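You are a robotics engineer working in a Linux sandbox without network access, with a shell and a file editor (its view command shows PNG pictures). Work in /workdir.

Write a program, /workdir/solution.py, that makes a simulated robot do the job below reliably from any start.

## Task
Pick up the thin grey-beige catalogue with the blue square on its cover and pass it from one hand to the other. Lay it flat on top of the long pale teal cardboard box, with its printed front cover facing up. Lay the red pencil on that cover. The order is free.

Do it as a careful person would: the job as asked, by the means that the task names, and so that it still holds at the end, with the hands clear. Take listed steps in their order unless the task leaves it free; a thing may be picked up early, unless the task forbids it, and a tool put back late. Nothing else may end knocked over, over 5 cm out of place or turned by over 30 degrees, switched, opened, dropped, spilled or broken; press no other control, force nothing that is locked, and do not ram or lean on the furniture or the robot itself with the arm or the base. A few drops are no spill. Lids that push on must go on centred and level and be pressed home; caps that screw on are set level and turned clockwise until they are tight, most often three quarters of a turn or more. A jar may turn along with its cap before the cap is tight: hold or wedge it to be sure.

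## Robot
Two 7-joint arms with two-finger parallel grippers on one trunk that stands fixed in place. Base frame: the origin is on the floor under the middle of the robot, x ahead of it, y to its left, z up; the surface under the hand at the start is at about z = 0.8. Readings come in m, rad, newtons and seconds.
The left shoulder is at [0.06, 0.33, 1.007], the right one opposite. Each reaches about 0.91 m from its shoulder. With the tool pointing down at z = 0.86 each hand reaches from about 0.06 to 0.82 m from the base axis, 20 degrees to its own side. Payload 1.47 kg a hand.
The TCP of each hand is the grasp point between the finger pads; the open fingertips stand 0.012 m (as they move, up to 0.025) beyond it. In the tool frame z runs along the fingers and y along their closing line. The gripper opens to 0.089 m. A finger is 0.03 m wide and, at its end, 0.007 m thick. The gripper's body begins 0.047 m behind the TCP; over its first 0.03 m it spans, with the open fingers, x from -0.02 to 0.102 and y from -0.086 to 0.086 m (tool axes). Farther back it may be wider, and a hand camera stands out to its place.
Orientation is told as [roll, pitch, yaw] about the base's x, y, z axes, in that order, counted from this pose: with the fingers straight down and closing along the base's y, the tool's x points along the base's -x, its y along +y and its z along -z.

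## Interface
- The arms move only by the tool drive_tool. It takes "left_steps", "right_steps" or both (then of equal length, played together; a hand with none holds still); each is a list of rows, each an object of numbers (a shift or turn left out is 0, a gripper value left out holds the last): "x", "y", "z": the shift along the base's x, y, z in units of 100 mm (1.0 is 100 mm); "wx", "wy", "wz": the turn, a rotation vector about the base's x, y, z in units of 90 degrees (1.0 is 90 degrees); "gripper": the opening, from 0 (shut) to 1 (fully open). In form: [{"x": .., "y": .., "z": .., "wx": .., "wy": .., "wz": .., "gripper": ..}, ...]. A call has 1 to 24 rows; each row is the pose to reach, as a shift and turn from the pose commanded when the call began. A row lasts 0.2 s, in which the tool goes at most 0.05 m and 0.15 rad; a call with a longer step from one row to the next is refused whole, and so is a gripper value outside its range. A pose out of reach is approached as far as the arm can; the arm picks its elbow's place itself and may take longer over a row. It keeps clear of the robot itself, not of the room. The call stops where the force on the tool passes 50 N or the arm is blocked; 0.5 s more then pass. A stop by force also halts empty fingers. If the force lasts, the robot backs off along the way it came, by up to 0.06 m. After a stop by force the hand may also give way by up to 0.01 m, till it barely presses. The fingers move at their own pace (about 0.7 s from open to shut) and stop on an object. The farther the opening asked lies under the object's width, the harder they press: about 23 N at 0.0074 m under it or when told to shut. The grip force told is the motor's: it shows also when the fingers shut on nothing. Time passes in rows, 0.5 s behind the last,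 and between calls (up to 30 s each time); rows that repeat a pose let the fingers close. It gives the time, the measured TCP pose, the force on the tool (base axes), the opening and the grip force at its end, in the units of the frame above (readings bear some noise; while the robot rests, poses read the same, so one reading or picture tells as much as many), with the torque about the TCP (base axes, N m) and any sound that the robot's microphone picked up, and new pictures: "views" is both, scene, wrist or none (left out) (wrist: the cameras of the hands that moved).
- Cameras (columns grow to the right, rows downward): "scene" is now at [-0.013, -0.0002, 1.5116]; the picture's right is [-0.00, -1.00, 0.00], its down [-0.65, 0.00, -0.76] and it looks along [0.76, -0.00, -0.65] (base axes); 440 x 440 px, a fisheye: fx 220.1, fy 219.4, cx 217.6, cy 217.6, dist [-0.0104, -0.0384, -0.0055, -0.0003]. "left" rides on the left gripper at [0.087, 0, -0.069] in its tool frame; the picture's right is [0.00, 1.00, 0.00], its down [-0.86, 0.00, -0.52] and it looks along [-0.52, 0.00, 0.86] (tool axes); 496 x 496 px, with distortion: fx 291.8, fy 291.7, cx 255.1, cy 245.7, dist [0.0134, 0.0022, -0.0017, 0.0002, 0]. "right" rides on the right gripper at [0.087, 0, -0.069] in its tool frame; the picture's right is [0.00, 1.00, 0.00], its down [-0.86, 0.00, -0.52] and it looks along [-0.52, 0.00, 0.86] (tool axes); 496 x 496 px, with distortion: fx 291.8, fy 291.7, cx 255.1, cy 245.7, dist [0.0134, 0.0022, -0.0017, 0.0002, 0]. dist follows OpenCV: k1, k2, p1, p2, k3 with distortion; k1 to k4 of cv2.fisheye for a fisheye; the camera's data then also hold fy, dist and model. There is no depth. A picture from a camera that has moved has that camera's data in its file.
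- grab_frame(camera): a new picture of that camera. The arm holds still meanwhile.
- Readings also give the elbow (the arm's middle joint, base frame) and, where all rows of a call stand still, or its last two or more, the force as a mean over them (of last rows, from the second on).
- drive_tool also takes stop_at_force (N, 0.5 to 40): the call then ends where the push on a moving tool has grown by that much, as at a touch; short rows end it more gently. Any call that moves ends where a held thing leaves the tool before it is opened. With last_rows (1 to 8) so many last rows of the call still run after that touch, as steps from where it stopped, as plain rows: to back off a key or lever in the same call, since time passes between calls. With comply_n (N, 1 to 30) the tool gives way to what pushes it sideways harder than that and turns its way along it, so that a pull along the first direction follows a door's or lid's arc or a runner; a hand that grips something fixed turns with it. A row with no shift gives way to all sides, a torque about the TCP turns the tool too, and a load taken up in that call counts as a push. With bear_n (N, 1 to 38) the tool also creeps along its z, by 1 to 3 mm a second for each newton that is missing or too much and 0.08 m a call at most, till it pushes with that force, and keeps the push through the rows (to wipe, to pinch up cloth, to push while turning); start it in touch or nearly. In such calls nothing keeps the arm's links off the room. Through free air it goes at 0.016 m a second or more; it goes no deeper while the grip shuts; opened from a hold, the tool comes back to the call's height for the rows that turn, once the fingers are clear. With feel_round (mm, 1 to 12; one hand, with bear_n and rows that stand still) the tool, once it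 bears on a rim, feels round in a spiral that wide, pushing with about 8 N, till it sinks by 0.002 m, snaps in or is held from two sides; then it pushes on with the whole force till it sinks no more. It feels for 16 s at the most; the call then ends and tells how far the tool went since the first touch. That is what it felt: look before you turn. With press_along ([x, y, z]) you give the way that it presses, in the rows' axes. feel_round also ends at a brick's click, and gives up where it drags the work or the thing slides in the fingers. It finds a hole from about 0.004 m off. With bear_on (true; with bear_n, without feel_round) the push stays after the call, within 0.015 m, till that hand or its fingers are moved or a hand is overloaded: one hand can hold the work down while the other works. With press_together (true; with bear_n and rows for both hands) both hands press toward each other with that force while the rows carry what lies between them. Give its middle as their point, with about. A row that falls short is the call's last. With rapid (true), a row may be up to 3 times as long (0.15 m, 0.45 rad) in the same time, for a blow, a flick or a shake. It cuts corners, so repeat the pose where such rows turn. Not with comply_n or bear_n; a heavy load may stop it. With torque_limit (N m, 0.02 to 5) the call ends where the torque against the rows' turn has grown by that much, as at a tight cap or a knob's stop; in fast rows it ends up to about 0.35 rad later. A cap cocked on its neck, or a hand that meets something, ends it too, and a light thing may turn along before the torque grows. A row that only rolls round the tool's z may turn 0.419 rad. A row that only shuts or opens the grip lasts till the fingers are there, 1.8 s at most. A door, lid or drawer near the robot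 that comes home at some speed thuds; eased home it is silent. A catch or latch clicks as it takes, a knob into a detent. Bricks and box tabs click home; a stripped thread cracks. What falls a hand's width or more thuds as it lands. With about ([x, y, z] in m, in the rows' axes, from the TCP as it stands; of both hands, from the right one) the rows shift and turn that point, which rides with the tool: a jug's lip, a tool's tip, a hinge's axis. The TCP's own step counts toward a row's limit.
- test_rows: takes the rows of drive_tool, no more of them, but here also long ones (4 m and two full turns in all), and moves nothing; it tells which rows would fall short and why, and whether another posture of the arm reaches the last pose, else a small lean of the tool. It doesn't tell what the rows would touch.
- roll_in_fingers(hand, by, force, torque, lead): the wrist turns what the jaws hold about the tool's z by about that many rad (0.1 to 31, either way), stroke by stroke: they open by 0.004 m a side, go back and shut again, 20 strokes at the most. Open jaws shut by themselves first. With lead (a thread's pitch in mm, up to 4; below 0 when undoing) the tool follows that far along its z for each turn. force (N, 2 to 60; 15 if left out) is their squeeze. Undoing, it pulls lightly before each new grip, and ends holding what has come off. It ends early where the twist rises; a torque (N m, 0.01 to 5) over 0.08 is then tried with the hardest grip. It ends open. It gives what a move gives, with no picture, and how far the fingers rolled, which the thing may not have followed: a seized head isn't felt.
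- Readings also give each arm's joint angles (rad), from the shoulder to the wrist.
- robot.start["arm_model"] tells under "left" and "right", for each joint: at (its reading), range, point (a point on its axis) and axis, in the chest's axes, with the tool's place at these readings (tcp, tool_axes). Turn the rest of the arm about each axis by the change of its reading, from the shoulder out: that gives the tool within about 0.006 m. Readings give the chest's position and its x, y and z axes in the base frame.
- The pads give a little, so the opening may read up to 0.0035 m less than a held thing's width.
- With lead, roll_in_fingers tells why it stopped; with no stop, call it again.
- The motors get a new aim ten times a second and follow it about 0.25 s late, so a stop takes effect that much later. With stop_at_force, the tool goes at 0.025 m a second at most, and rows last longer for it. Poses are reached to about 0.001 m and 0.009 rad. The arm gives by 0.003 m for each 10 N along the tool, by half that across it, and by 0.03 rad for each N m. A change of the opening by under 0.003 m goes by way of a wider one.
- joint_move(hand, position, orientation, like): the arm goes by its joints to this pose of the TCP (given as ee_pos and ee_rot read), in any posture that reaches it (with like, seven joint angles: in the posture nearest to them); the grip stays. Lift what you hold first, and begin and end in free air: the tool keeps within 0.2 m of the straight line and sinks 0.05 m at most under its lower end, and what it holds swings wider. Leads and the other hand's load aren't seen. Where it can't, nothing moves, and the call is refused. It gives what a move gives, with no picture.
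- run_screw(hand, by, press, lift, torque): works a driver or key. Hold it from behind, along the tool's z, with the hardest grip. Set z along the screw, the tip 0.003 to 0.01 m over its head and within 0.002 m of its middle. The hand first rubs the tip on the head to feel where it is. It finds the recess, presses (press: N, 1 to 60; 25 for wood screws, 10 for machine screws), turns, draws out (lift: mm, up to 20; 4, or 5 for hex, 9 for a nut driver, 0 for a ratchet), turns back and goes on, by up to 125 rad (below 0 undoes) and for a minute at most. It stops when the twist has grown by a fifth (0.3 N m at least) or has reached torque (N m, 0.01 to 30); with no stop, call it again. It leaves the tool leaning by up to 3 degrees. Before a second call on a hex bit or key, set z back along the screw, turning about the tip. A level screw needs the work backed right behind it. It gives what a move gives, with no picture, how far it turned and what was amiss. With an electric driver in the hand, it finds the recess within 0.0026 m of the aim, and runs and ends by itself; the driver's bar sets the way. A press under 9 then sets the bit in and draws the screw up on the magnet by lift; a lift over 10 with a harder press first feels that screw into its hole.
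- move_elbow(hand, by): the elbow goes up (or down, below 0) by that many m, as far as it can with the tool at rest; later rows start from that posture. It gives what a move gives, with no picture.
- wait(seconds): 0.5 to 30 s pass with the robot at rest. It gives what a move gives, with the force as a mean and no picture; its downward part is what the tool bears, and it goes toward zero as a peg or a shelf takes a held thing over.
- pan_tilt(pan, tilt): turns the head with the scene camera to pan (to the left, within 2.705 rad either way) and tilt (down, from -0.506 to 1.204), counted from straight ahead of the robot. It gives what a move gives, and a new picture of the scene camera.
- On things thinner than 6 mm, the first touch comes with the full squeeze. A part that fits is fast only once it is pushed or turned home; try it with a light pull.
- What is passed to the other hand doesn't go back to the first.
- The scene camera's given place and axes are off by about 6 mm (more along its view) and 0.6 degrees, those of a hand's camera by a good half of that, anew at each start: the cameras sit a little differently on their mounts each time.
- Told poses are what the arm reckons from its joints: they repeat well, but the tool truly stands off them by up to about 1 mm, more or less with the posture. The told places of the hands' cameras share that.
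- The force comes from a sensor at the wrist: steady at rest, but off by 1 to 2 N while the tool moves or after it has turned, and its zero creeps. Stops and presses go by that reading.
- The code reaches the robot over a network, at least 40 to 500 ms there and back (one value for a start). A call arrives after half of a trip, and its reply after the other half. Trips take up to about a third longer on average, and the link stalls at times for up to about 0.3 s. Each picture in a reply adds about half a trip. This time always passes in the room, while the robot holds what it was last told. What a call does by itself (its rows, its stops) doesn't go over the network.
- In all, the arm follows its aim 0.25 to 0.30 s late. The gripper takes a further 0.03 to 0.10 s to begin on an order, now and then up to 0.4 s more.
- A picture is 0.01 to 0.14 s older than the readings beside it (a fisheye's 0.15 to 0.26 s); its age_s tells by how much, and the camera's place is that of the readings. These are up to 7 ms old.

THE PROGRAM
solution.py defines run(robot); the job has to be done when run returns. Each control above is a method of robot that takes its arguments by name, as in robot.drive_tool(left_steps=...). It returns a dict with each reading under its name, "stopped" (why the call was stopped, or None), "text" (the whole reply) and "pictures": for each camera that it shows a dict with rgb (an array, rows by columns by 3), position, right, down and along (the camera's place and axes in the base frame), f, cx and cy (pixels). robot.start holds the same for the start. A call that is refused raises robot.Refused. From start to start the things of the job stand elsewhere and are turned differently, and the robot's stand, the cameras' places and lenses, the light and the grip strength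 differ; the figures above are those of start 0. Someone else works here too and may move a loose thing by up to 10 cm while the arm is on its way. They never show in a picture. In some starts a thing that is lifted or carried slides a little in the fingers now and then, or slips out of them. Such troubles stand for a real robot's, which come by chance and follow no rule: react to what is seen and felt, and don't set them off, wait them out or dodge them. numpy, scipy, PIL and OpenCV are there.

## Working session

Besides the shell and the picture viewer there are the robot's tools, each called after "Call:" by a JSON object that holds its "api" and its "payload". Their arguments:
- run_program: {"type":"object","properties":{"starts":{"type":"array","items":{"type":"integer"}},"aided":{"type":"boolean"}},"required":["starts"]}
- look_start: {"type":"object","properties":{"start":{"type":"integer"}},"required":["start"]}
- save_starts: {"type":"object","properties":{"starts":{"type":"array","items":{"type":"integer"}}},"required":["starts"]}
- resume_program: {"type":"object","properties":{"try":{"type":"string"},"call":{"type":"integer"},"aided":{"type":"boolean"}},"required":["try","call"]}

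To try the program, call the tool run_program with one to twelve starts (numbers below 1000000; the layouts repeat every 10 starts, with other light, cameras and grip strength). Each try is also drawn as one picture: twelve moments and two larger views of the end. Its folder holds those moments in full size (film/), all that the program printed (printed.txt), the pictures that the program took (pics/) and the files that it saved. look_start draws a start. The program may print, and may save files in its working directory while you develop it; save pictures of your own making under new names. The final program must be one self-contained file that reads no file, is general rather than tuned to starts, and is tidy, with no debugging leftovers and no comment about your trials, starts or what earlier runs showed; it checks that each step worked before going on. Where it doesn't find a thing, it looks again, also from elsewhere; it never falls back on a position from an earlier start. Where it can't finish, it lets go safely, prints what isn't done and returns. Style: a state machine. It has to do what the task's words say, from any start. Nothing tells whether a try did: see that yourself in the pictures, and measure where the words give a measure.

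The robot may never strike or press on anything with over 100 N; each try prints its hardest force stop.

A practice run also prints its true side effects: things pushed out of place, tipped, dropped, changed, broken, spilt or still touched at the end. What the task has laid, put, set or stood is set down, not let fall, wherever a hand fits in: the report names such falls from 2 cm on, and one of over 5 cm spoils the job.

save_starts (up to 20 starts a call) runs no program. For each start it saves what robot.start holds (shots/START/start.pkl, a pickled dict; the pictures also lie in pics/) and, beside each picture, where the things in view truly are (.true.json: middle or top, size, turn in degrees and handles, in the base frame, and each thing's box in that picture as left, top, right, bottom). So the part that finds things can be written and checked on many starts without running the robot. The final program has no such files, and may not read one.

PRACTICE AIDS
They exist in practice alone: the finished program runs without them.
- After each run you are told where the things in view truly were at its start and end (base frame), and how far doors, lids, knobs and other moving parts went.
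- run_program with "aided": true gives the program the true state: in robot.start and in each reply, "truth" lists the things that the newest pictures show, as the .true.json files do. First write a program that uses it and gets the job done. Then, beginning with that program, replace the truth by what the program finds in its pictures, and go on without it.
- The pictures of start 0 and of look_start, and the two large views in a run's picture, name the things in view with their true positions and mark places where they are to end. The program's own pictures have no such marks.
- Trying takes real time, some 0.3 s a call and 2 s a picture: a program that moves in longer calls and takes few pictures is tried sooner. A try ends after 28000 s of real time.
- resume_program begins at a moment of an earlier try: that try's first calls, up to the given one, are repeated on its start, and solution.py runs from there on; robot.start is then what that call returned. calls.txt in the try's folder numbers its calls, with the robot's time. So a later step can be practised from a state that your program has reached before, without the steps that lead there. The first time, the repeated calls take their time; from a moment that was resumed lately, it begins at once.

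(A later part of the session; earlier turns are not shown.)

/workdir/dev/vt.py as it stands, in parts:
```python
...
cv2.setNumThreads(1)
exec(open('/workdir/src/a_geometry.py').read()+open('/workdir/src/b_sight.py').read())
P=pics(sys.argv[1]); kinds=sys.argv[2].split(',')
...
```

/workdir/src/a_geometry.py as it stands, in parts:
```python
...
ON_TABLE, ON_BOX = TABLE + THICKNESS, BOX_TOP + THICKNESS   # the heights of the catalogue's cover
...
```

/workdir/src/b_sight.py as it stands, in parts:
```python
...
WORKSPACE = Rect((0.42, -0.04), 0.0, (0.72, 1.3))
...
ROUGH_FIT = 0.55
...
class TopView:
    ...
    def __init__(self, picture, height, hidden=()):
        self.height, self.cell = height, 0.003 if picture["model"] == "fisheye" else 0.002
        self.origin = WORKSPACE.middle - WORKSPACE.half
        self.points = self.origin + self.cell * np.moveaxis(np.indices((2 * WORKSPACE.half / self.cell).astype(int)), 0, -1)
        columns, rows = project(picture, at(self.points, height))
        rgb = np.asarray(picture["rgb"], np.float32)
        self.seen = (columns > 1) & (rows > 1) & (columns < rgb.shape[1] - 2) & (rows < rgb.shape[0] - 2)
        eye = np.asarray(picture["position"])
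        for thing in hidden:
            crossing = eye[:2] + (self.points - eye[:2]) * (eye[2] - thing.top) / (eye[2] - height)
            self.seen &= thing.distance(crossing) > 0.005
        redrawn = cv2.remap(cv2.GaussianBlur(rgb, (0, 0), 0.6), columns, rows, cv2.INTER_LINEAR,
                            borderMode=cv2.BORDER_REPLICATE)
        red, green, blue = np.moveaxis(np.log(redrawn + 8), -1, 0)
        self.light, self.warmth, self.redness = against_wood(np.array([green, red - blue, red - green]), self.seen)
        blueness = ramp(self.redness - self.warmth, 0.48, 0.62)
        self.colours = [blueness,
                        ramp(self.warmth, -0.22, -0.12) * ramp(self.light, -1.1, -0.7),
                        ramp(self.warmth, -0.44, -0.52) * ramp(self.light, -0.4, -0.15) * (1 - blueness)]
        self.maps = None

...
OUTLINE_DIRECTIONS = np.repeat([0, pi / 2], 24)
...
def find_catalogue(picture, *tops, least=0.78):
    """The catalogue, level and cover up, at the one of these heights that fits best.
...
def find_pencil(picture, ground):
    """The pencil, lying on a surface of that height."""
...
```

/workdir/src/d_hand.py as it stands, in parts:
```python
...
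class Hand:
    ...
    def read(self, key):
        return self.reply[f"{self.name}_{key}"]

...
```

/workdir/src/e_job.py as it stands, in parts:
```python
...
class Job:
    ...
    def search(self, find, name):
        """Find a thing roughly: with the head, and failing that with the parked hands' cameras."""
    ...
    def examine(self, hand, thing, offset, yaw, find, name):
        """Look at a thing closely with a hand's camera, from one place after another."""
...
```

```bash
cd /workdir && sed -n 520,990p solution.py
```

```text
            self.axes = Rotation.from_rotvec(rotation).as_matrix() @ self.axes
            count -= batch
        tcp, axes = self.measured_pose()
        if norm(tcp - self.tcp) > 0.002:
            self.tcp = tcp
        if Rotation.from_matrix(axes @ self.axes.T).magnitude() > 0.022:
            self.axes = axes
        return True

    def move(self, tcp, axes=None, **options):
        if not self.attempt(tcp, axes, **options):
            raise Setback(f"the {self.name} hand was stopped: {self.reply['stopped'] or 'out of reach'}")

    def feel(self, tcp, force, step=0.005):
        """Creep toward a point until something is touched; tells how much of the way is left."""
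        self.attempt(tcp, step=step, stop_at_force=force)
        return norm(self.tcp - tcp)

    def reaches(self, *poses):
        rows = [self.row(*pose) for pose in poses]
        return "fall short" not in self.robot.test_rows(**{f"{self.name}_steps": rows})["text"]

    def grip(self, opening):
        self.drive([{"gripper": opening}])

    def loaded(self):
        """Whether the fingers, as they are now, press on something."""
        self.drive([{}])
        return self.read("gripper_width") > 0.003 and self.read("grasp_force") > 3

    def check_hold(self, thickness, name):
        if not (self.loaded() and -0.004 < self.read("gripper_width") - thickness < 0.0025):
            raise Setback(f"the {self.name} hand has no good hold of the {name}")

    def take(self, thickness, name):
        self.grip(0.0)
        self.check_hold(thickness, name)
        self.taken_at = self.tcp, self.axes

    def drag(self, shift):
        """Press on what lies under the fingertips and draw it along."""
        shift = at(shift, 0) * (1 + 0.007 / max(norm(shift), 0.007))
        count = int(np.clip(norm(shift) / 0.005, 4, 20))
        self.drive([self.row(self.tcp + shift, self.axes, max(0, i - 2) / count) for i in range(count + 3)], bear_n=9)
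        self.adopt_measured_pose()

    def nudge(self, start, way, distance, surface):
        """Push with the flat of the shut fingers, from `start` along `way`, just above a surface."""
        height = surface + 0.003 + TIP
        axes = down(wrap(np.arctan2(way[1], way[0]) + pi / 2, pi, radians(80)))
        self.move(at(start - 0.015 * way, height + 0.07), axes, opening=0.0)
        if self.feel(at(self.tcp, height), force=3) < 0.003:
            self.feel(at(start + distance * way, height), force=8)
            self.move(self.tcp - at(0.01 * way, 0))
        self.rise(1.0)

    def picture(self):
        return self.robot.grab_frame(camera=self.name)["pictures"][self.name]

    def rise(self, height):
        """Go up; a stop as the fingers come off something does not end the move."""
        for _ in range(3):
            if self.tcp[2] > height - 0.003 or self.attempt(at(self.tcp, height)):
                break

    def back_off(self):
        self.attempt(self.tcp - BACK_OFF * self.axes[:, 2], step=0.015)

    def park(self):
        """Bring the empty hand up and aside, into the posture from which all its moves are planned."""
        tcp, yaw, joints = PARK[self.name]
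        self.rise(min(self.tcp[2] + 0.1, 1.05) if self.is_level else 1.0)
        if self.name == "right" and self.is_level:
            self.attempt(at(RIGHT_LEVEL[0], max(self.tcp[2], RIGHT_LEVEL[0][2])), RIGHT_LEVEL[1])
            self.attempt(*RIGHT_UPRIGHT)
        there = self.attempt(tcp, down(yaw), opening=1.0)
        if not there or abs(np.subtract(self.read("joint angles"), joints)).max() > 0.5:
            self.reply = self.robot.joint_move(hand=self.name, position=list(tcp),
                                               orientation=[0.0, 0.0, float(yaw)], like=list(joints))
            self.adopt_measured_pose()

    def withdraw(self):
        """Let go, draw the fingers back and park."""
        self.drive([{}])
        self.adopt_measured_pose()
        if self.read("gripper_width") < 0.02:
            self.grip(0.25)
        if self.is_level and self.tcp[2] < 1.0:
            self.back_off()
        self.park()

    def set_down(self, tcp, axes):
        """Bring what the hand holds over that pose, and lower it until it touches."""
        if norm((self.tcp - tcp)[:2]) > 0.01:
            self.rise(CARRY)
            self.move(at(tcp, self.tcp[2]), axes, step=0.025, turn=0.08)
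        self.feel(tcp, force=4)


# ------------------------------------------------------------------ the job

PICK_VIEW, TOP_VIEW = (0.0, 0.1, 0.34), (0.0, 0.0, 0.34)   # camera places, counted from the thing looked at
MAX_STATES, MAX_SETBACKS = 50, 7
HEAD_VIEWS = [(0.0, 1.1), (-0.4, 1.0), (0.4, 1.0), (0.0, 0.8)]
SEARCH_SPOTS = [("right", (0.35, -0.2)), ("left", (0.35, 0.2)), ("right", (0.55, -0.1)), ("left", (0.55, 0.25))]
VIEW_SHIFTS = np.array([(0, 0, 0), (0.05, 0.05, 0), (-0.04, 0.06, 0.01), (0.04, -0.05, 0.01)])


class Job:
    """A state machine: each state is a method that returns the next one, or raises Setback."""

    def __init__(self, robot):
        self.robot = robot
        self.left, self.right = Hand(robot, "left"), Hand(robot, "right")
        self.table = self.box = self.catalogue = self.pencil = self.grip = None
        self.passed = self.laid = False
        self.slides = self.pushes = 0

    def run(self):
        state, setbacks = self.survey, 0
        for _ in range(MAX_STATES):
            try:
                state = state()
            except (Setback, self.robot.Refused) as why:
                print(f"{state.__name__}: {why}")
                state, setbacks = self.regroup, setbacks + 1
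            if state is None:
                print("Done: the catalogue was passed and lies on the box, with the pencil on its cover.")
                return
            if setbacks > MAX_SETBACKS:
                break
        self.give_up()

    def give_up(self):
        try:
            self.clear_hands()
        except (Setback, self.robot.Refused) as why:
            print(f"clear_hands: {why}")
        steps = {"pass the catalogue": self.passed, "lay it on the box": self.laid, "lay the pencil on it": False}
        print("Not done:", ", ".join(step for step, done in steps.items() if not done))

    def clear_hands(self):
        """Put down what is still held, and park both hands."""
        left, right = self.left, self.right
        if self.passed and left.loaded():
            right.withdraw()
            left.set_down(*self.laying_place())
            self.laid = True
        left.withdraw()
        if right.loaded():
            right.set_down(*right.taken_at)
        right.withdraw()

    def laying_place(self):
        """The left hand's pose when the catalogue that it holds rests on the box."""
        tcp, heading = self.grip.hand(laying_pose(self.grip, self.box))
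        return at(tcp, BOX_TOP + THICKNESS / 2), level(heading, "left")

    # ---- looking

    def head_picture(self, pan=0.0, tilt=1.1):
        return self.robot.pan_tilt(pan=pan, tilt=tilt)["pictures"]["scene"]

    def search(self, find, name):
        """Find a thing roughly: with the head, and failing that with the parked hands' cameras."""
        for view in HEAD_VIEWS:
            thing = find(self.head_picture(*view))
            if thing is not None:
                return thing
        for side, spot in SEARCH_SPOTS:
            hand = getattr(self, side)
            hand.attempt(*viewpoint(side, at(spot, TABLE), (0.0, 0.0, 0.36), 0.0))
            thing = find(hand.picture())
            hand.park()
            if thing is not None:
                return thing
        raise Setback(f"the {name} is not to be seen")

    def examine(self, hand, thing, offset, yaw, find, name):
        """Look at a thing closely with a hand's camera, from one place after another."""
        for shift in VIEW_SHIFTS:
            hand.attempt(*viewpoint(hand.name, at(thing.middle, thing.top), offset + shift, yaw), opening=1.0)
            picture = hand.picture()
            found = find(picture)
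            if found is not None:
                return found, picture
        raise Setback(f"the {name} is not where it was")

    def examine_catalogue(self, hand, expected, offset, yaw=0.0):
        catalogue, picture = self.examine(hand, expected, offset, yaw,
                                          lambda picture: find_catalogue(picture, expected.top), "catalogue")
        return catalogue.facing(expected.yaw), picture

    def examine_from_above(self, expected):
        """The catalogue, flat on the table or on the box."""
        return self.examine(self.left, expected, TOP_VIEW, 0.0,
                            lambda picture: find_catalogue(picture, ON_TABLE, ON_BOX), "catalogue")

    def examine_stack(self):
        """Look down on the catalogue and on the box under it."""
        self.catalogue, picture = self.examine_from_above(self.catalogue)
        if self.catalogue.top != ON_BOX:
            raise Setback("the catalogue does not lie on the box")
        self.box = track_box(picture, self.box, self.catalogue)
        return picture

    def spot_pencil(self, picture):
        """The pencil, on the catalogue's cover or on the table."""
        pencil = find_pencil(picture, self.catalogue.top)
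        if pencil is not None and self.catalogue.distance(pencil.middle) < 0:
            return pencil
        return find_pencil(picture, TABLE)

    # ---- states

    def survey(self):
        """Clear the view and find the box roughly."""
        self.right.park()
        self.left.park()
        self.box = self.search(find_box, "box")
        return self.locate

    def locate(self):
        """Find the catalogue, and go on according to how it lies."""
        self.slides = self.pushes = 0
        self.catalogue = self.search(lambda picture: find_catalogue(picture, ON_TABLE, ON_BOX, least=ROUGH_FIT), "catalogue")
        self.pencil = find_pencil(self.head_picture(), TABLE)
        try:
            self.catalogue, _ = self.examine_from_above(self.catalogue)
        except Setback:
            if self.box.distance(self.catalogue.lattice()).min() < 0.06:
                return self.push_off
            raise
        if self.catalogue.top == ON_TABLE:
            return self.prepare
        return self.centre if self.laid else self.push_off

    def push_off(self):
        """The left hand's fingertips push a catalogue that fell on or against the box back to the table."""
        box, self.passed, self.laid = self.box, False, False
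        across = np.clip(box.local(self.catalogue.middle)[1], -box.half[1], box.half[1])
        along = box.local(self.catalogue.lattice(2))[:, 0].max() + 0.03
        self.left.nudge(box.world((along, across)), -box.axes[0], along + box.half[0] + 0.04, BOX_TOP)
        self.left.park()
        return self.locate

    def prepare(self):
        """Measure the box and the table's edge, and turn the right hand level."""
        def find(picture):
            box = find_box(picture)
            table = box and find_table(picture, box, self.catalogue)
            return table and (box, table)

        self.passed = self.laid = False
        (self.box, self.table), _ = self.examine(self.left, self.box, TOP_VIEW, 0.0, find, "box")
        self.left.park()
        self.right.move(*RIGHT_UPRIGHT)
        self.right.move(*RIGHT_LEVEL, opening=PINCH_OPENING)
        return self.pick

    def pick(self):
        """The right hand pinches the jutting edge, watched by the left hand's camera, and lifts."""
        left, right = self.left, self.right
        catalogue, picture = self.examine_catalogue(left, self.catalogue, PICK_VIEW)
        self.catalogue = catalogue
        self.table = find_table(picture, self.box, catalogue) or self.table
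        wanted = GOOD_BITE if self.slides < 2 else LEAST_BITE
        height = catalogue.top - 0.003
        grasps = [grasp for grasp in side_grasps(catalogue, self.table) if bite(catalogue, *grasp[1:]) > wanted - 0.002]
        for _, tcp, heading in grasps[:25]:
            axes = level(heading, "right", dip=radians(4))
            before = tcp - (bite(catalogue, tcp, heading) + 0.02) * unit(heading)
            way = [at(before, height + 0.09), at(before, height), at(tcp, height), at(tcp, CARRY)]
            if right.reaches(*[(point, axes) for point in way]):
                break
        else:
            return self.slide
        right.move(way[0], axes)
        right.move(way[1] + 0.04 * UP)
        for point in way[1:3]:
            short = right.feel(point, force=4, step=0.01)
            seen = find_catalogue(left.picture(), catalogue.top, least=ROUGH_FIT)
            if short > 0.008 or seen is None or not seen.agrees(catalogue, 0.008):
                right.move(at(before, right.tcp[2]), step=0.015)
                right.move(way[0])
                self.catalogue = seen or catalogue
                return self.pick
        if short > 0:
            right.move(right.tcp - 0.003 * axes[:, 2])
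        right.take(THICKNESS, "catalogue")
        self.grip = Grip(seen.facing(heading + TAKING_SIDE), right.tcp, heading)
        left.park()
        right.move(right.tcp + 0.04 * UP, level(heading, "right"), step=0.012)
        return self.carry

    def slide(self):
        """The right hand's shut fingertips draw the catalogue to where it juts over the table's edge."""
        right = self.right
        if self.slides >= 3:
            raise Setback("the catalogue cannot be taken at the table's edge")
        self.slides += 1
        self.left.park()
        right.move(*RIGHT_LEVEL)
        right.move(*RIGHT_UPRIGHT)
        catalogue, _ = self.examine_catalogue(right, self.catalogue, TOP_VIEW)
        goal = slide_goal(catalogue, self.table, self.box, self.pencil)
        if goal is None:
            raise Setback("there is no way to slide the catalogue to the edge")
        touch = at(catalogue.middle, catalogue.top + TIP)
        right.move(touch + 0.03 * UP, down(0), opening=0.0)
        right.feel(touch - 0.005 * UP, force=3)
        if abs(right.tcp[2] - touch[2]) > 0.004:
            raise Setback("the fingers did not come down on the catalogue")
        right.drag(goal.middle - catalogue.middle)
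        right.rise(0.95)
        right.move(*RIGHT_UPRIGHT, opening=PINCH_OPENING)
        right.move(*RIGHT_LEVEL)
        self.catalogue = goal
        return self.pick

    def carry(self):
        """The right hand brings the catalogue to where the left can take its other end."""
        right = self.right
        right.move(at(right.tcp, CARRY), step=0.025)
        right.check_hold(THICKNESS, "catalogue")
        for place in meeting_places(self.grip, self.box, CARRY)[:25]:
            tcp, heading = self.grip.hand(place)
            axes = level(heading, "right")
            if right.reaches((at(tcp, CARRY), axes), (at(tcp - BACK_OFF * unit(heading), CARRY), axes)):
                break
        else:
            raise Setback("the hands cannot meet")
        right.move(at(tcp, CARRY), axes, step=0.025, turn=0.08)
        right.check_hold(THICKNESS, "catalogue")
        return self.hand_over

    def hand_over(self):
        """The left hand looks, and takes hold; only then does the right let go."""
        left, right = self.left, self.right
        catalogue, _ = self.examine_catalogue(left, self.grip.catalogue(right.tcp, right.heading), (0.0, 0.04, 0.3))
        self.grip = Grip(catalogue, right.tcp, right.heading)
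        left.park()
        for _, tcp, heading in left_grasps(catalogue):
            axes, tcp = level(heading, "left"), at(tcp, right.tcp[2] - 0.002)
            way = [tcp - 0.08 * axes[:, 2] + 0.05 * UP, tcp - BACK_OFF * axes[:, 2], tcp]
            if left.reaches(*[(point, axes) for point in way]):
                break
        else:
            raise Setback("the left hand cannot reach the catalogue")
        left.move(way[0], axes)
        left.move(way[1], opening=0.55)
        right.check_hold(THICKNESS, "catalogue")
        if left.feel(tcp, force=4, step=0.01) > 0.008:
            raise Setback("the left hand met the catalogue's edge")
        left.take(THICKNESS, "catalogue")
        right.check_hold(THICKNESS, "catalogue")
        right.grip(0.5)
        self.passed, self.grip = True, Grip(catalogue, left.tcp, heading)
        right.back_off()
        right.park()
        return self.lay

    def lay(self):
        """The left hand lays the catalogue on the box, its own end jutting out, and slips off it."""
        left, right = self.left, self.right
        rest = BOX_TOP + THICKNESS / 2

        def hover(height):
            tcp, axes = self.laying_place()
            left.move(at(tcp, left.tcp[2]), axes, step=0.025, turn=0.08)
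            left.move(at(tcp, height), step=0.02)
            left.check_hold(THICKNESS, "catalogue")

        hover(rest + 0.03)
        expected = self.grip.catalogue(left.tcp, left.heading)
        catalogue, picture = self.examine_catalogue(right, expected, (-0.04, -0.14, 0.3), radians(45))
        self.grip = Grip(catalogue, left.tcp, left.heading)
        self.box = track_box(picture, self.box, catalogue)
        for _ in range(3):
            hover(rest + 0.02)
            left.feel(at(left.tcp, rest - 0.006), force=2, step=0.002)
            if abs(left.tcp[2] - rest) < 0.005:
                break
            # Allow for the lower finger having come down on the box's end.
            left.rise(rest + 0.02)
            self.box = self.box.placed(self.box.world((0.012, 0)))
        else:
            raise Setback("the catalogue did not come to rest on the box")
        self.catalogue = self.grip.catalogue(left.tcp, left.heading)
        left.grip(0.23)
        self.laid = True
        left.back_off()
        right.park()
        left.park()
        return self.centre

    def centre(self):
        """The left hand's fingertips nudge the catalogue over the middle of the box."""
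        left = self.left
        self.examine_stack()
        catalogue = self.catalogue
        error = catalogue.local(self.box.middle)
        side = np.argmax(abs(error))
        if abs(error[side]) < 0.012 or self.pushes >= 4:
            left.park()
            return self.pick_pencil
        self.pushes += 1
        way = np.sign(error[side]) * catalogue.axes[side]
        left.nudge(catalogue.middle - (catalogue.half[side] + 0.007) * way, way, abs(error[side]), BOX_TOP)
        self.catalogue = catalogue.placed(self.box.middle)
        return self.centre

    def pick_pencil(self):
        """The right hand takes the pencil by its middle, from above."""
        right = self.right
        pencil = self.search(self.spot_pencil, "pencil")
        ground = pencil.top - PENCIL[1]
        pencil, _ = self.examine(right, pencil, (-0.03, 0.0, 0.28), 0.0, lambda picture: find_pencil(picture, ground), "pencil")
        for _ in range(4):
            right.move(at(pencil.middle, ground + TIP + 0.08), down(wrap(pencil.yaw, pi, radians(-60))), opening=0.45)
            seen = find_pencil(right.picture(), ground)
            if seen is None:
                raise Setback("the pencil is not where it was")
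            still, pencil = norm(seen.local(pencil.lattice(2))[:, 1], np.inf) < 0.012, seen
            if still:
                break
        right.move(at(pencil.middle, ground + TIP + 0.02))
        if right.feel(at(pencil.middle, ground + TIP - 0.004), force=2, step=0.003) > 0.01:
            raise Setback("the fingers met something above the pencil")
        right.move(right.tcp + 0.0005 * UP)
        right.take(PENCIL[1], "pencil")
        return self.lay_pencil

    def lay_pencil(self):
        """The right hand sets the pencil down along the middle of the cover."""
        right, cover = self.right, self.catalogue
        rest = cover.top + TIP
        right.move(at(right.tcp, rest + 0.03), step=0.025)
        right.check_hold(PENCIL[1], "pencil")
        right.move(at(cover.middle, rest + 0.03), down(wrap(cover.yaw, pi, -pi / 2)), step=0.03)
        right.move(at(right.tcp, rest + 0.012))
        right.check_hold(PENCIL[1], "pencil")
        right.feel(at(right.tcp, rest - 0.007), force=2, step=0.002)
        if right.tcp[2] < rest - 0.005:
            raise Setback("the pencil did not come to rest on the cover")
        right.grip(0.3)
        right.park()
        return self.inspect

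    def inspect(self):
        """Make sure that all lies as asked, with both hands out of the way."""
        pencil = self.spot_pencil(self.examine_stack())
        if pencil is None:
            pencil, _ = self.examine(self.left, self.catalogue, PICK_VIEW, 0.0, self.spot_pencil, "pencil")
        self.left.park()
        if self.box.distance(self.catalogue.middle) > -0.03:
            raise Setback("the catalogue does not lie squarely on the box")
        if pencil.top < ON_BOX or self.catalogue.distance(pencil.middle) > -0.04:
            raise Setback("the pencil does not lie well on the cover")
        return None

    def regroup(self):
        """After a setback: clear both hands and look afresh."""
        self.clear_hands()
        return self.survey if self.box is None else self.locate


def run(robot):
    Job(robot).run()
```

```bash
cd /workdir && python - <<'EOF'
import re
def sub(path, old, new):
    s=open(path).read()
    assert s.count(old)==1, (path, old, s.count(old))
    open(path,'w').write(s.replace(old,new))
sub('src/b_sight.py',
"        self.points = self.origin + self.cell * np.moveaxis(np.indices((2 * WORKSPACE.half / self.cell).astype(int)), 0, -1)\n",
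"        shape = (2 * WORKSPACE.half / self.cell).astype(int)\n        self.points = self.origin + self.cell * np.moveaxis(np.indices(shape), 0, -1)\n")
sub('src/e_job.py',
'        self.catalogue = self.search(lambda picture: find_catalogue(picture, ON_TABLE, ON_BOX, least=ROUGH_FIT), "catalogue")\n',
'        self.catalogue = self.search(lambda picture: find_catalogue(picture, ON_TABLE, ON_BOX, least=ROUGH_FIT),\n                                     "catalogue")\n')
sub('src/e_job.py',
'        pencil, _ = self.examine(right, pencil, (-0.03, 0.0, 0.28), 0.0, lambda picture: find_pencil(picture, ground), "pencil")\n',
'        pencil, _ = self.examine(right, pencil, (-0.03, 0.0, 0.28), 0.0,\n                                 lambda picture: find_pencil(picture, ground), "pencil")\n')
EOF
cat > dev/build.sh <<'EOF'
cd /workdir
if [ "$1" = rec ]; then cat src/a_geometry.py src/b_sight.py src/c_plan.py src/d_hand.py src/e_job.py dev/rec.py > solution.py
else cat src/a_geometry.py src/b_sight.py src/c_plan.py src/d_hand.py src/e_job.py | grep -v 'SCORES' | cat -s | python -c "
import sys,re
s=sys.stdin.read()
s=re.sub(r'\n+(\n(?:def |class |# ------))', r'\n\n\1', s)
s=re.sub(r'\n+(\n(?:OUTLINE_DIRECTIONS = |# Where each hand waits))', r'\n\n\1', s)
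sys.stdout.write(s)" > solution.py; fi
python -m py_compile solution.py && wc -l solution.py
EOF
bash dev/build.sh && awk 'length>120{print FILENAME": "FNR": "length}' solution.py; python -m pyflakes solution.py 2>&1 | head; grep -n -i -E 'truth|SCORES|open\(|imwrite|imread|pickle' solution.py; md5sum solution.py
```

```text
993 solution.py
python3.13: No module named pyflakes
212:    def scores(self, pattern, places, yaw):
225:            scores = self.scores(pattern, middles, yaw)
227:                scores -= 0.5 * norm(middles - near.middle, axis=1) + 0.1 * abs(wrap(yaw - near.yaw, pi))
228:            return scores.max(), places[scores.argmax()], yaw
5770bdaa780bcbe7e5695b359a8f3175  solution.py
```

Call:
{"api": "run_program", "payload": {"starts": [40,41,42,43,44,45,46,47,48,49], "aided": false}}

```text
start 40: the program ran to its end; ended at 178 s after 93 calls; force stops 0; side effects: none; picture: runs/024_start40/film.png
truly, at the start (base frame, m): spares catalogue middle [0.367, -0.104, 0.805], turned 165.0 degrees; buttonhole kit box lid middle [0.37, 0.22, 0.834], turned -90.0 degrees; pencil middle [0.457, -0.324, 0.804], turned -69.0 degrees; leather panel middle [0.62, -0.25, 0.801], turned -87.0 degrees; leather wax tin middle [0.61, -0.4, 0.811], turned -90.0 degrees; leather tab middle [0.61, 0.215, 0.801], turned -83.0 degrees; leather strap middle [0.625, 0.275, 0.801], turned -95.0 degrees; heavy thread spool middle [0.72, 0.175, 0.822], turned -90.0 degrees
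truly, at the end (base frame, m): spares catalogue middle [0.372, 0.218, 0.868], turned -89.0 degrees; buttonhole kit box lid middle [0.37, 0.22, 0.834], turned -90.0 degrees; pencil middle [0.369, 0.208, 0.878], turned -90.0 degrees; leather wax tin middle [0.61, -0.4, 0.811], turned -90.0 degrees; leather strap middle [0.63, 0.335, 0.801], turned -86.0 degrees; sponge middle [0.62, -0.53, 0.816]; leather strap middle [0.625, 0.275, 0.801], turned -95.0 degrees; leather tab middle [0.61, 0.215, 0.801], turned -83.0 degrees; leather panel middle [0.62, -0.25, 0.801], turned -87.0 degrees
truly, parts that move: knee lever turns from 0 (shut) to 12 (open) degrees: -0 at the start, -0 to -0 on the way, -0 at the end
Done: the catalogue was passed and lies on the box, with the pencil on its cover.

start 41: the program ran to its end; ended at 247 s after 108 calls; force stops 0; side effects: none; picture: runs/024_start41/film.png
truly, at the start (base frame, m): spares catalogue middle [0.346, -0.174, 0.805], turned 86.0 degrees; buttonhole kit box lid middle [0.37, 0.17, 0.834], turned -90.0 degrees; pencil middle [0.465, -0.448, 0.804], turned -92.0 degrees; leather wax tin middle [0.61, -0.45, 0.811], turned -90.0 degrees; leather tab middle [0.61, 0.165, 0.801], turned -83.0 degrees; leather panel middle [0.62, -0.3, 0.801], turned -87.0 degrees; heavy thread spool middle [0.72, 0.125, 0.822], turned -90.0 degrees; leather strap middle [0.625, 0.225, 0.801], turned -95.0 degrees; sponge middle [0.62, -0.58, 0.816]; leather strap middle [0.63, 0.285, 0.801], turned -86.0 degrees; dip dish middle [0.77, -0.42, 0.815], turned -90.0 degrees; nail brush middle [0.77, -0.28, 0.817], turned -85.0 degrees
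truly, at the end (base frame, m): spares catalogue middle [0.371, 0.164, 0.868], turned 90.0 degrees; buttonhole kit box lid middle [0.37, 0.17, 0.834], turned -90.0 degrees; pencil middle [0.368, 0.176, 0.878], turned -90.0 degrees; leather wax tin middle [0.61, -0.45, 0.811], turned -90.0 degrees; leather strap middle [0.63, 0.285, 0.801], turned -86.0 degrees; leather panel middle [0.62, -0.3, 0.801], turned -87.0 degrees; sponge middle [0.62, -0.58, 0.816]; leather strap middle [0.625, 0.225, 0.801], turned -95.0 degrees
truly, parts that move: knee lever turns from 0 (shut) to 12 (open) degrees: -0 at the start, -0 to -0 on the way, -0 at the end
Done: the catalogue was passed and lies on the box, with the pencil on its cover.

start 42: the program ran to its end; ended at 230 s after 119 calls; force stops 0; side effects: none; picture: runs/024_start42/film.png
truly, at the start (base frame, m): spares catalogue middle [0.322, -0.074, 0.805], turned 179.0 degrees; buttonhole kit box lid middle [0.32, 0.22, 0.834], turned -90.0 degrees; pencil middle [0.401, -0.226, 0.804], turned -26.0 degrees; leather tab middle [0.56, 0.215, 0.801], turned -83.0 degrees; leather strap middle [0.575, 0.275, 0.801], turned -95.0 degrees; leather panel middle [0.57, -0.25, 0.801], turned -87.0 degrees; heavy thread spool middle [0.67, 0.175, 0.822], turned -90.0 degrees; leather strap middle [0.58, 0.335, 0.801], turned -86.0 degrees; leather wax tin middle [0.56, -0.4, 0.811], turned -90.0 degrees; empty bobbin middle [0.71, 0.258, 0.809], turned -90.0 degrees; empty bobbin middle [0.71, 0.29, 0.809], turned -90.0 degrees; bobbin tray middle [0.71, 0.29, 0.806], turned -94.0 degrees; full bobbin middle [0.71, 0.322, 0.809], turned -90.0 degrees; nail brush middle [0.72, -0.23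, 0.817], turned -85.0 degrees; dip dish middle [0.72, -0.37, 0.815], turned -90.0 degrees
truly, at the end (base frame, m): spares catalogue middle [0.322, 0.214, 0.868], turned -90.0 degrees; buttonhole kit box lid middle [0.32, 0.22, 0.834], turned -90.0 degrees; pencil middle [0.323, 0.211, 0.878], turned -90.0 degrees; leather wax tin middle [0.56, -0.4, 0.811], turned -90.0 degrees; leather strap middle [0.58, 0.335, 0.801], turned -86.0 degrees; sponge middle [0.57, -0.53, 0.816]; leather strap middle [0.575, 0.275, 0.801], turned -95.0 degrees; leather tab middle [0.56, 0.215, 0.801], turned -83.0 degrees; leather panel middle [0.57, -0.25, 0.801], turned -87.0 degrees
truly, parts that move: knee lever turns from 0 (shut) to 12 (open) degrees: -0 at the start, -0 to -0 on the way, -0 at the end
Done: the catalogue was passed and lies on the box, with the pencil on its cover.

start 43: the program ran to its end; ended at 179 s after 98 calls; force stops 0; side effects: none; picture: runs/024_start43/film.png
truly, at the start (base frame, m): spares catalogue middle [0.319, -0.109, 0.805], turned -35.0 degrees; buttonhole kit box lid middle [0.32, 0.17, 0.834], turned -90.0 degrees; pencil middle [0.385, -0.441, 0.804], turned 28.0 degrees; leather tab middle [0.56, 0.165, 0.801], turned -83.0 degrees; heavy thread spool middle [0.67, 0.125, 0.822], turned -90.0 degrees; leather strap middle [0.575, 0.225, 0.801], turned -95.0 degrees; leather wax tin middle [0.56, -0.45, 0.811], turned -90.0 degrees; leather panel middle [0.57, -0.3, 0.801], turned -87.0 degrees; empty bobbin middle [0.71, 0.208, 0.809], turned -90.0 degrees; leather strap middle [0.58, 0.285, 0.801], turned -86.0 degrees; sponge middle [0.57, -0.58, 0.816]; empty bobbin middle [0.71, 0.24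, 0.809], turned -90.0 degrees; bobbin tray middle [0.71, 0.24, 0.806], turned -94.0 degrees; nail brush middle [0.72, -0.28, 0.817], turned -85.0 degrees; full bobbin middle [0.71, 0.272, 0.809], turned -90.0 degrees; dip dish middle [0.72, -0.42, 0.815], turned -90.0 degrees
truly, at the end (base frame, m): spares catalogue middle [0.314, 0.173, 0.868], turned 90.0 degrees; buttonhole kit box lid middle [0.32, 0.17, 0.834], turned -90.0 degrees; pencil middle [0.312, 0.195, 0.878], turned -90.0 degrees; leather wax tin middle [0.56, -0.45, 0.811], turned -90.0 degrees; leather strap middle [0.58, 0.285, 0.801], turned -86.0 degrees; leather panel middle [0.57, -0.3, 0.801], turned -87.0 degrees; sponge middle [0.57, -0.58, 0.816]; leather strap middle [0.575, 0.225, 0.801], turned -95.0 degrees; leather tab middle [0.56, 0.165, 0.801], turned -83.0 degrees
truly, parts that move: knee lever turns from 0 (shut) to 12 (open) degrees: -0 at the start, -0 to -0 on the way, -0 at the end
Done: the catalogue was passed and lies on the box, with the pencil on its cover.

start 44: the program ran to its end; ended at 214 s after 124 calls; force stops 0; side effects: none; picture: runs/024_start44/film.png
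truly, at the start (base frame, m): spares catalogue middle [0.317, -0.094, 0.805], turned 23.0 degrees; buttonhole kit box lid middle [0.32, 0.22, 0.834], turned -90.0 degrees; pencil middle [0.419, -0.388, 0.804], turned 64.0 degrees; leather tab middle [0.56, 0.215, 0.801], turned -83.0 degrees; heavy thread spool middle [0.67, 0.175, 0.822], turned -90.0 degrees; leather strap middle [0.575, 0.275, 0.801], turned -95.0 degrees; leather wax tin middle [0.56, -0.4, 0.811], turned -90.0 degrees; sponge middle [0.57, -0.53, 0.816]; leather strap middle [0.58, 0.335, 0.801], turned -86.0 degrees; leather panel middle [0.57, -0.25, 0.801], turned -87.0 degrees; empty bobbin middle [0.71, 0.29, 0.809], turned -90.0 degrees; bobbin tray middle [0.71, 0.29, 0.806], turned -94.0 degrees; full bobbin middle [0.71, 0.322, 0.809], turned -90.0 degrees; dip dish middle [0.72, -0.37, 0.815], turned -90.0 degrees; nail brush middle [0.72, -0.23, 0.817], turned -85.0 degrees; sewing machine plug middle [0.885, 0.09, 0.845], turned -90.0 degrees
truly, at the end (base frame, m): spares catalogue middle [0.325, 0.219, 0.868], turned 90.0 degrees; buttonhole kit box lid middle [0.32, 0.22, 0.834], turned -90.0 degrees; pencil middle [0.326, 0.222, 0.878], turned 90.0 degrees; leather wax tin middle [0.56, -0.4, 0.811], turned -90.0 degrees; leather strap middle [0.58, 0.335, 0.801], turned -86.0 degrees; sponge middle [0.57, -0.53, 0.816]; leather strap middle [0.575, 0.275, 0.801], turned -95.0 degrees; leather tab middle [0.56, 0.215, 0.801], turned -83.0 degrees; leather panel middle [0.57, -0.25, 0.801], turned -87.0 degrees
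truly, parts that move: knee lever turns from 0 (shut) to 12 (open) degrees: -0 at the start, -0 to -0 on the way, -0 at the end
lay_pencil: the right hand was stopped: stopped in row 9 (right hand): the held thing left the tool; the commanded pose is now the measured one
Done: the catalogue was passed and lies on the box, with the pencil on its cover.

start 45: the program ran to its end; ended at 205 s after 93 calls; force stops 0; side effects: none; picture: runs/024_start45/film.png
truly, at the start (base frame, m): spares catalogue middle [0.313, -0.024, 0.805], turned 169.0 degrees; buttonhole kit box lid middle [0.32, 0.22, 0.834], turned -90.0 degrees; pencil middle [0.308, -0.273, 0.804], turned 51.0 degrees; leather tab middle [0.56, 0.215, 0.801], turned -83.0 degrees; leather strap middle [0.575, 0.275, 0.801], turned -95.0 degrees; heavy thread spool middle [0.67, 0.175, 0.822], turned -90.0 degrees; leather strap middle [0.58, 0.335, 0.801], turned -86.0 degrees; leather panel middle [0.57, -0.25, 0.801], turned -87.0 degrees; leather wax tin middle [0.56, -0.4, 0.811], turned -90.0 degrees; empty bobbin middle [0.71, 0.258, 0.809], turned -90.0 degrees; empty bobbin middle [0.71, 0.29, 0.809], turned -90.0 degrees; bobbin tray middle [0.71, 0.29, 0.806], turned -94.0 degrees; full bobbin middle [0.71, 0.322, 0.809], turned -90.0 degrees; nail brush middle [0.72, -0.23, 0.817], turned -85.0 degrees; sponge middle [0.57, -0.53, 0.816]; dip dish middle [0.72, -0.37, 0.815], turned -90.0 degrees
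truly, at the end (base frame, m): spares catalogue middle [0.324, 0.221, 0.868], turned -89.0 degrees; buttonhole kit box lid middle [0.32, 0.22, 0.834], turned -90.0 degrees; pencil middle [0.322, 0.199, 0.878], turned 91.0 degrees; leather wax tin middle [0.56, -0.4, 0.811], turned -90.0 degrees; leather strap middle [0.58, 0.335, 0.801], turned -86.0 degrees; sponge middle [0.57, -0.53, 0.816]; leather strap middle [0.575, 0.275, 0.801], turned -95.0 degrees; leather panel middle [0.57, -0.25, 0.801], turned -87.0 degrees; leather tab middle [0.56, 0.215, 0.801], turned -83.0 degrees
truly, parts that move: knee lever turns from 0 (shut) to 12 (open) degrees: -0 at the start, -0 to -0 on the way, -0 at the end
Done: the catalogue was passed and lies on the box, with the pencil on its cover.

start 46: the program ran to its end; ended at 183 s after 97 calls; force stops 0; side effects: none; picture: runs/024_start46/film.png
truly, at the start (base frame, m): spares catalogue middle [0.304, -0.055, 0.805], turned 0.0 degrees; buttonhole kit box lid middle [0.32, 0.22, 0.834], turned -90.0 degrees; pencil middle [0.307, -0.246, 0.804], turned -51.0 degrees; leather tab middle [0.56, 0.215, 0.801], turned -83.0 degrees; leather panel middle [0.57, -0.25, 0.801], turned -87.0 degrees; heavy thread spool middle [0.67, 0.175, 0.822], turned -90.0 degrees; leather strap middle [0.575, 0.275, 0.801], turned -95.0 degrees; leather wax tin middle [0.56, -0.4, 0.811], turned -90.0 degrees; leather strap middle [0.58, 0.335, 0.801], turned -86.0 degrees; empty bobbin middle [0.71, 0.258, 0.809], turned -90.0 degrees; nail brush middle [0.72, -0.23, 0.817], turned -85.0 degrees; empty bobbin middle [0.71, 0.29, 0.809], turned -90.0 degrees; bobbin tray middle [0.71, 0.29, 0.806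], turned -94.0 degrees; sponge middle [0.57, -0.53, 0.816]; dip dish middle [0.72, -0.37, 0.815], turned -90.0 degrees
truly, at the end (base frame, m): spares catalogue middle [0.318, 0.216, 0.868], turned 91.0 degrees; buttonhole kit box lid middle [0.32, 0.22, 0.834], turned -90.0 degrees; pencil middle [0.316, 0.217, 0.878], turned -89.0 degrees; leather wax tin middle [0.56, -0.4, 0.811], turned -90.0 degrees; leather strap middle [0.58, 0.335, 0.801], turned -86.0 degrees; sponge middle [0.57, -0.53, 0.816]; leather strap middle [0.575, 0.275, 0.801], turned -95.0 degrees; leather tab middle [0.56, 0.215, 0.801], turned -83.0 degrees; leather panel middle [0.57, -0.25, 0.801], turned -87.0 degrees
truly, parts that move: knee lever turns from 0 (shut) to 12 (open) degrees: -0 at the start, -0 to -0 on the way, -0 at the end
Done: the catalogue was passed and lies on the box, with the pencil on its cover.

start 47: the program ran to its end; ended at 185 s after 93 calls; force stops 0; side effects: none; picture: runs/024_start47/film.png
truly, at the start (base frame, m): spares catalogue middle [0.262, -0.162, 0.805], turned -173.0 degrees; buttonhole kit box lid middle [0.27, 0.22, 0.834], turned -90.0 degrees; pencil middle [0.428, -0.074, 0.804], turned -66.0 degrees; leather panel middle [0.52, -0.25, 0.801], turned -87.0 degrees; leather tab middle [0.51, 0.215, 0.801], turned -83.0 degrees; nail brush middle [0.67, -0.23, 0.817], turned -85.0 degrees; leather strap middle [0.525, 0.275, 0.801], turned -95.0 degrees; leather wax tin middle [0.51, -0.4, 0.811], turned -90.0 degrees; leather strap middle [0.53, 0.335, 0.801], turned -86.0 degrees; heavy thread spool middle [0.62, 0.175, 0.822], turned -90.0 degrees; empty bobbin middle [0.66, 0.258, 0.809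], turned -90.0 degrees; dip dish middle [0.67, -0.37, 0.815], turned -90.0 degrees; empty bobbin middle [0.66, 0.29, 0.809], turned -90.0 degrees; bobbin tray middle [0.66, 0.29, 0.806], turned -94.0 degrees; full bobbin middle [0.66, 0.322, 0.809], turned -90.0 degrees; sponge middle [0.52, -0.53, 0.816]
truly, at the end (base frame, m): spares catalogue middle [0.267, 0.215, 0.868], turned -88.0 degrees; buttonhole kit box lid middle [0.27, 0.22, 0.834], turned -90.0 degrees; pencil middle [0.264, 0.215, 0.878], turned -88.0 degrees; leather wax tin middle [0.51, -0.4, 0.811], turned -90.0 degrees; leather strap middle [0.53, 0.335, 0.801], turned -86.0 degrees; sponge middle [0.52, -0.53, 0.816]; leather strap middle [0.525, 0.275, 0.801], turned -95.0 degrees; leather panel middle [0.52, -0.25, 0.801], turned -87.0 degrees; leather tab middle [0.51, 0.215, 0.801], turned -83.0 degrees; full bobbin middle [0.66, 0.322, 0.809], turned -90.0 degrees; empty bobbin middle [0.66, 0.29, 0.809], turned -90.0 degrees; bobbin tray middle [0.66, 0.29, 0.806], turned -94.0 degrees; empty bobbin middle [0.66, 0.258, 0.809], turned -90.0 degrees; dip dish middle [0.67, -0.37, 0.815], turned -90.0 degrees; repair ticket middle [0.684, 0.515, 0.801], its own corners [[0.632, 0.547, 0.8], [0.637, 0.477, 0.8], [0.737, 0.484, 0.8], [0.732, 0.554, 0.8]], 100% lying open; heavy thread spool middle [0.62, 0.175, 0.822], turned -90.0 degrees
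truly, parts that move: knee lever turns from 0 (shut) to 12 (open) degrees: -0 at the start, -0 to -0 on the way, -0 at the end
Done: the catalogue was passed and lies on the box, with the pencil on its cover.

start 48: the program ran to its end; ended at 227 s after 107 calls; force stops 0; side effects: none; picture: runs/024_start48/film.png
truly, at the start (base frame, m): spares catalogue middle [0.305, -0.092, 0.805], turned 109.0 degrees; buttonhole kit box lid middle [0.32, 0.22, 0.834], turned -90.0 degrees; pencil middle [0.364, -0.281, 0.804], turned -175.0 degrees; leather panel middle [0.57, -0.25, 0.801], turned -87.0 degrees; leather wax tin middle [0.56, -0.4, 0.811], turned -90.0 degrees; leather tab middle [0.56, 0.215, 0.801], turned -83.0 degrees; nail brush middle [0.72, -0.23, 0.817], turned -85.0 degrees; leather strap middle [0.575, 0.275, 0.801], turned -95.0 degrees; heavy thread spool middle [0.67, 0.175, 0.822], turned -90.0 degrees; dip dish middle [0.72, -0.37, 0.815], turned -90.0 degrees; leather strap middle [0.58, 0.335, 0.801], turned -86.0 degrees; sponge middle [0.57, -0.53, 0.816]
truly, at the end (base frame, m): spares catalogue middle [0.32, 0.219, 0.868], turned 90.0 degrees; buttonhole kit box lid middle [0.32, 0.22, 0.834], turned -90.0 degrees; pencil middle [0.318, 0.225, 0.878], turned 91.0 degrees; leather wax tin middle [0.56, -0.4, 0.811], turned -90.0 degrees; leather strap middle [0.58, 0.335, 0.801], turned -86.0 degrees; sponge middle [0.57, -0.53, 0.816]; leather strap middle [0.575, 0.275, 0.801], turned -95.0 degrees; leather tab middle [0.56, 0.215, 0.801], turned -83.0 degrees; leather panel middle [0.57, -0.25, 0.801], turned -87.0 degrees
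truly, parts that move: knee lever turns from 0 (shut) to 12 (open) degrees: -0 at the start, -0 to -0 on the way, -0 at the end
Done: the catalogue was passed and lies on the box, with the pencil on its cover.

start 49: the program ran to its end; ended at 232 s after 115 calls; force stops 0; side effects: none; picture: runs/024_start49/film.png
truly, at the start (base frame, m): spares catalogue middle [0.36, -0.054, 0.805], turned 171.0 degrees; buttonhole kit box lid middle [0.37, 0.22, 0.834], turned -90.0 degrees; pencil middle [0.33, -0.304, 0.804], turned -135.0 degrees; leather panel middle [0.62, -0.25, 0.801], turned -87.0 degrees; leather wax tin middle [0.61, -0.4, 0.811], turned -90.0 degrees; leather tab middle [0.61, 0.215, 0.801], turned -83.0 degrees; leather strap middle [0.625, 0.275, 0.801], turned -95.0 degrees; nail brush middle [0.77, -0.23, 0.817], turned -85.0 degrees; sponge middle [0.62, -0.53, 0.816]; heavy thread spool middle [0.72, 0.175, 0.822], turned -90.0 degrees; leather strap middle [0.63, 0.335, 0.801], turned -86.0 degrees; dip dish middle [0.77, -0.37, 0.815], turned -90.0 degrees
truly, at the end (base frame, m): spares catalogue middle [0.368, 0.21, 0.868], turned -90.0 degrees; buttonhole kit box lid middle [0.37, 0.22, 0.834], turned -90.0 degrees; pencil middle [0.366, 0.201, 0.878], turned -90.0 degrees; leather wax tin middle [0.61, -0.4, 0.811], turned -90.0 degrees; leather strap middle [0.63, 0.335, 0.801], turned -86.0 degrees; sponge middle [0.62, -0.53, 0.816]; leather strap middle [0.625, 0.275, 0.801], turned -95.0 degrees; leather tab middle [0.61, 0.215, 0.801], turned -83.0 degrees; leather panel middle [0.62, -0.25, 0.801], turned -87.0 degrees
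truly, parts that move: knee lever turns from 0 (shut) to 12 (open) degrees: -0 at the start, -0 to -0 on the way, -0 at the end
Done: the catalogue was passed and lies on the box, with the pencil on its cover.
```

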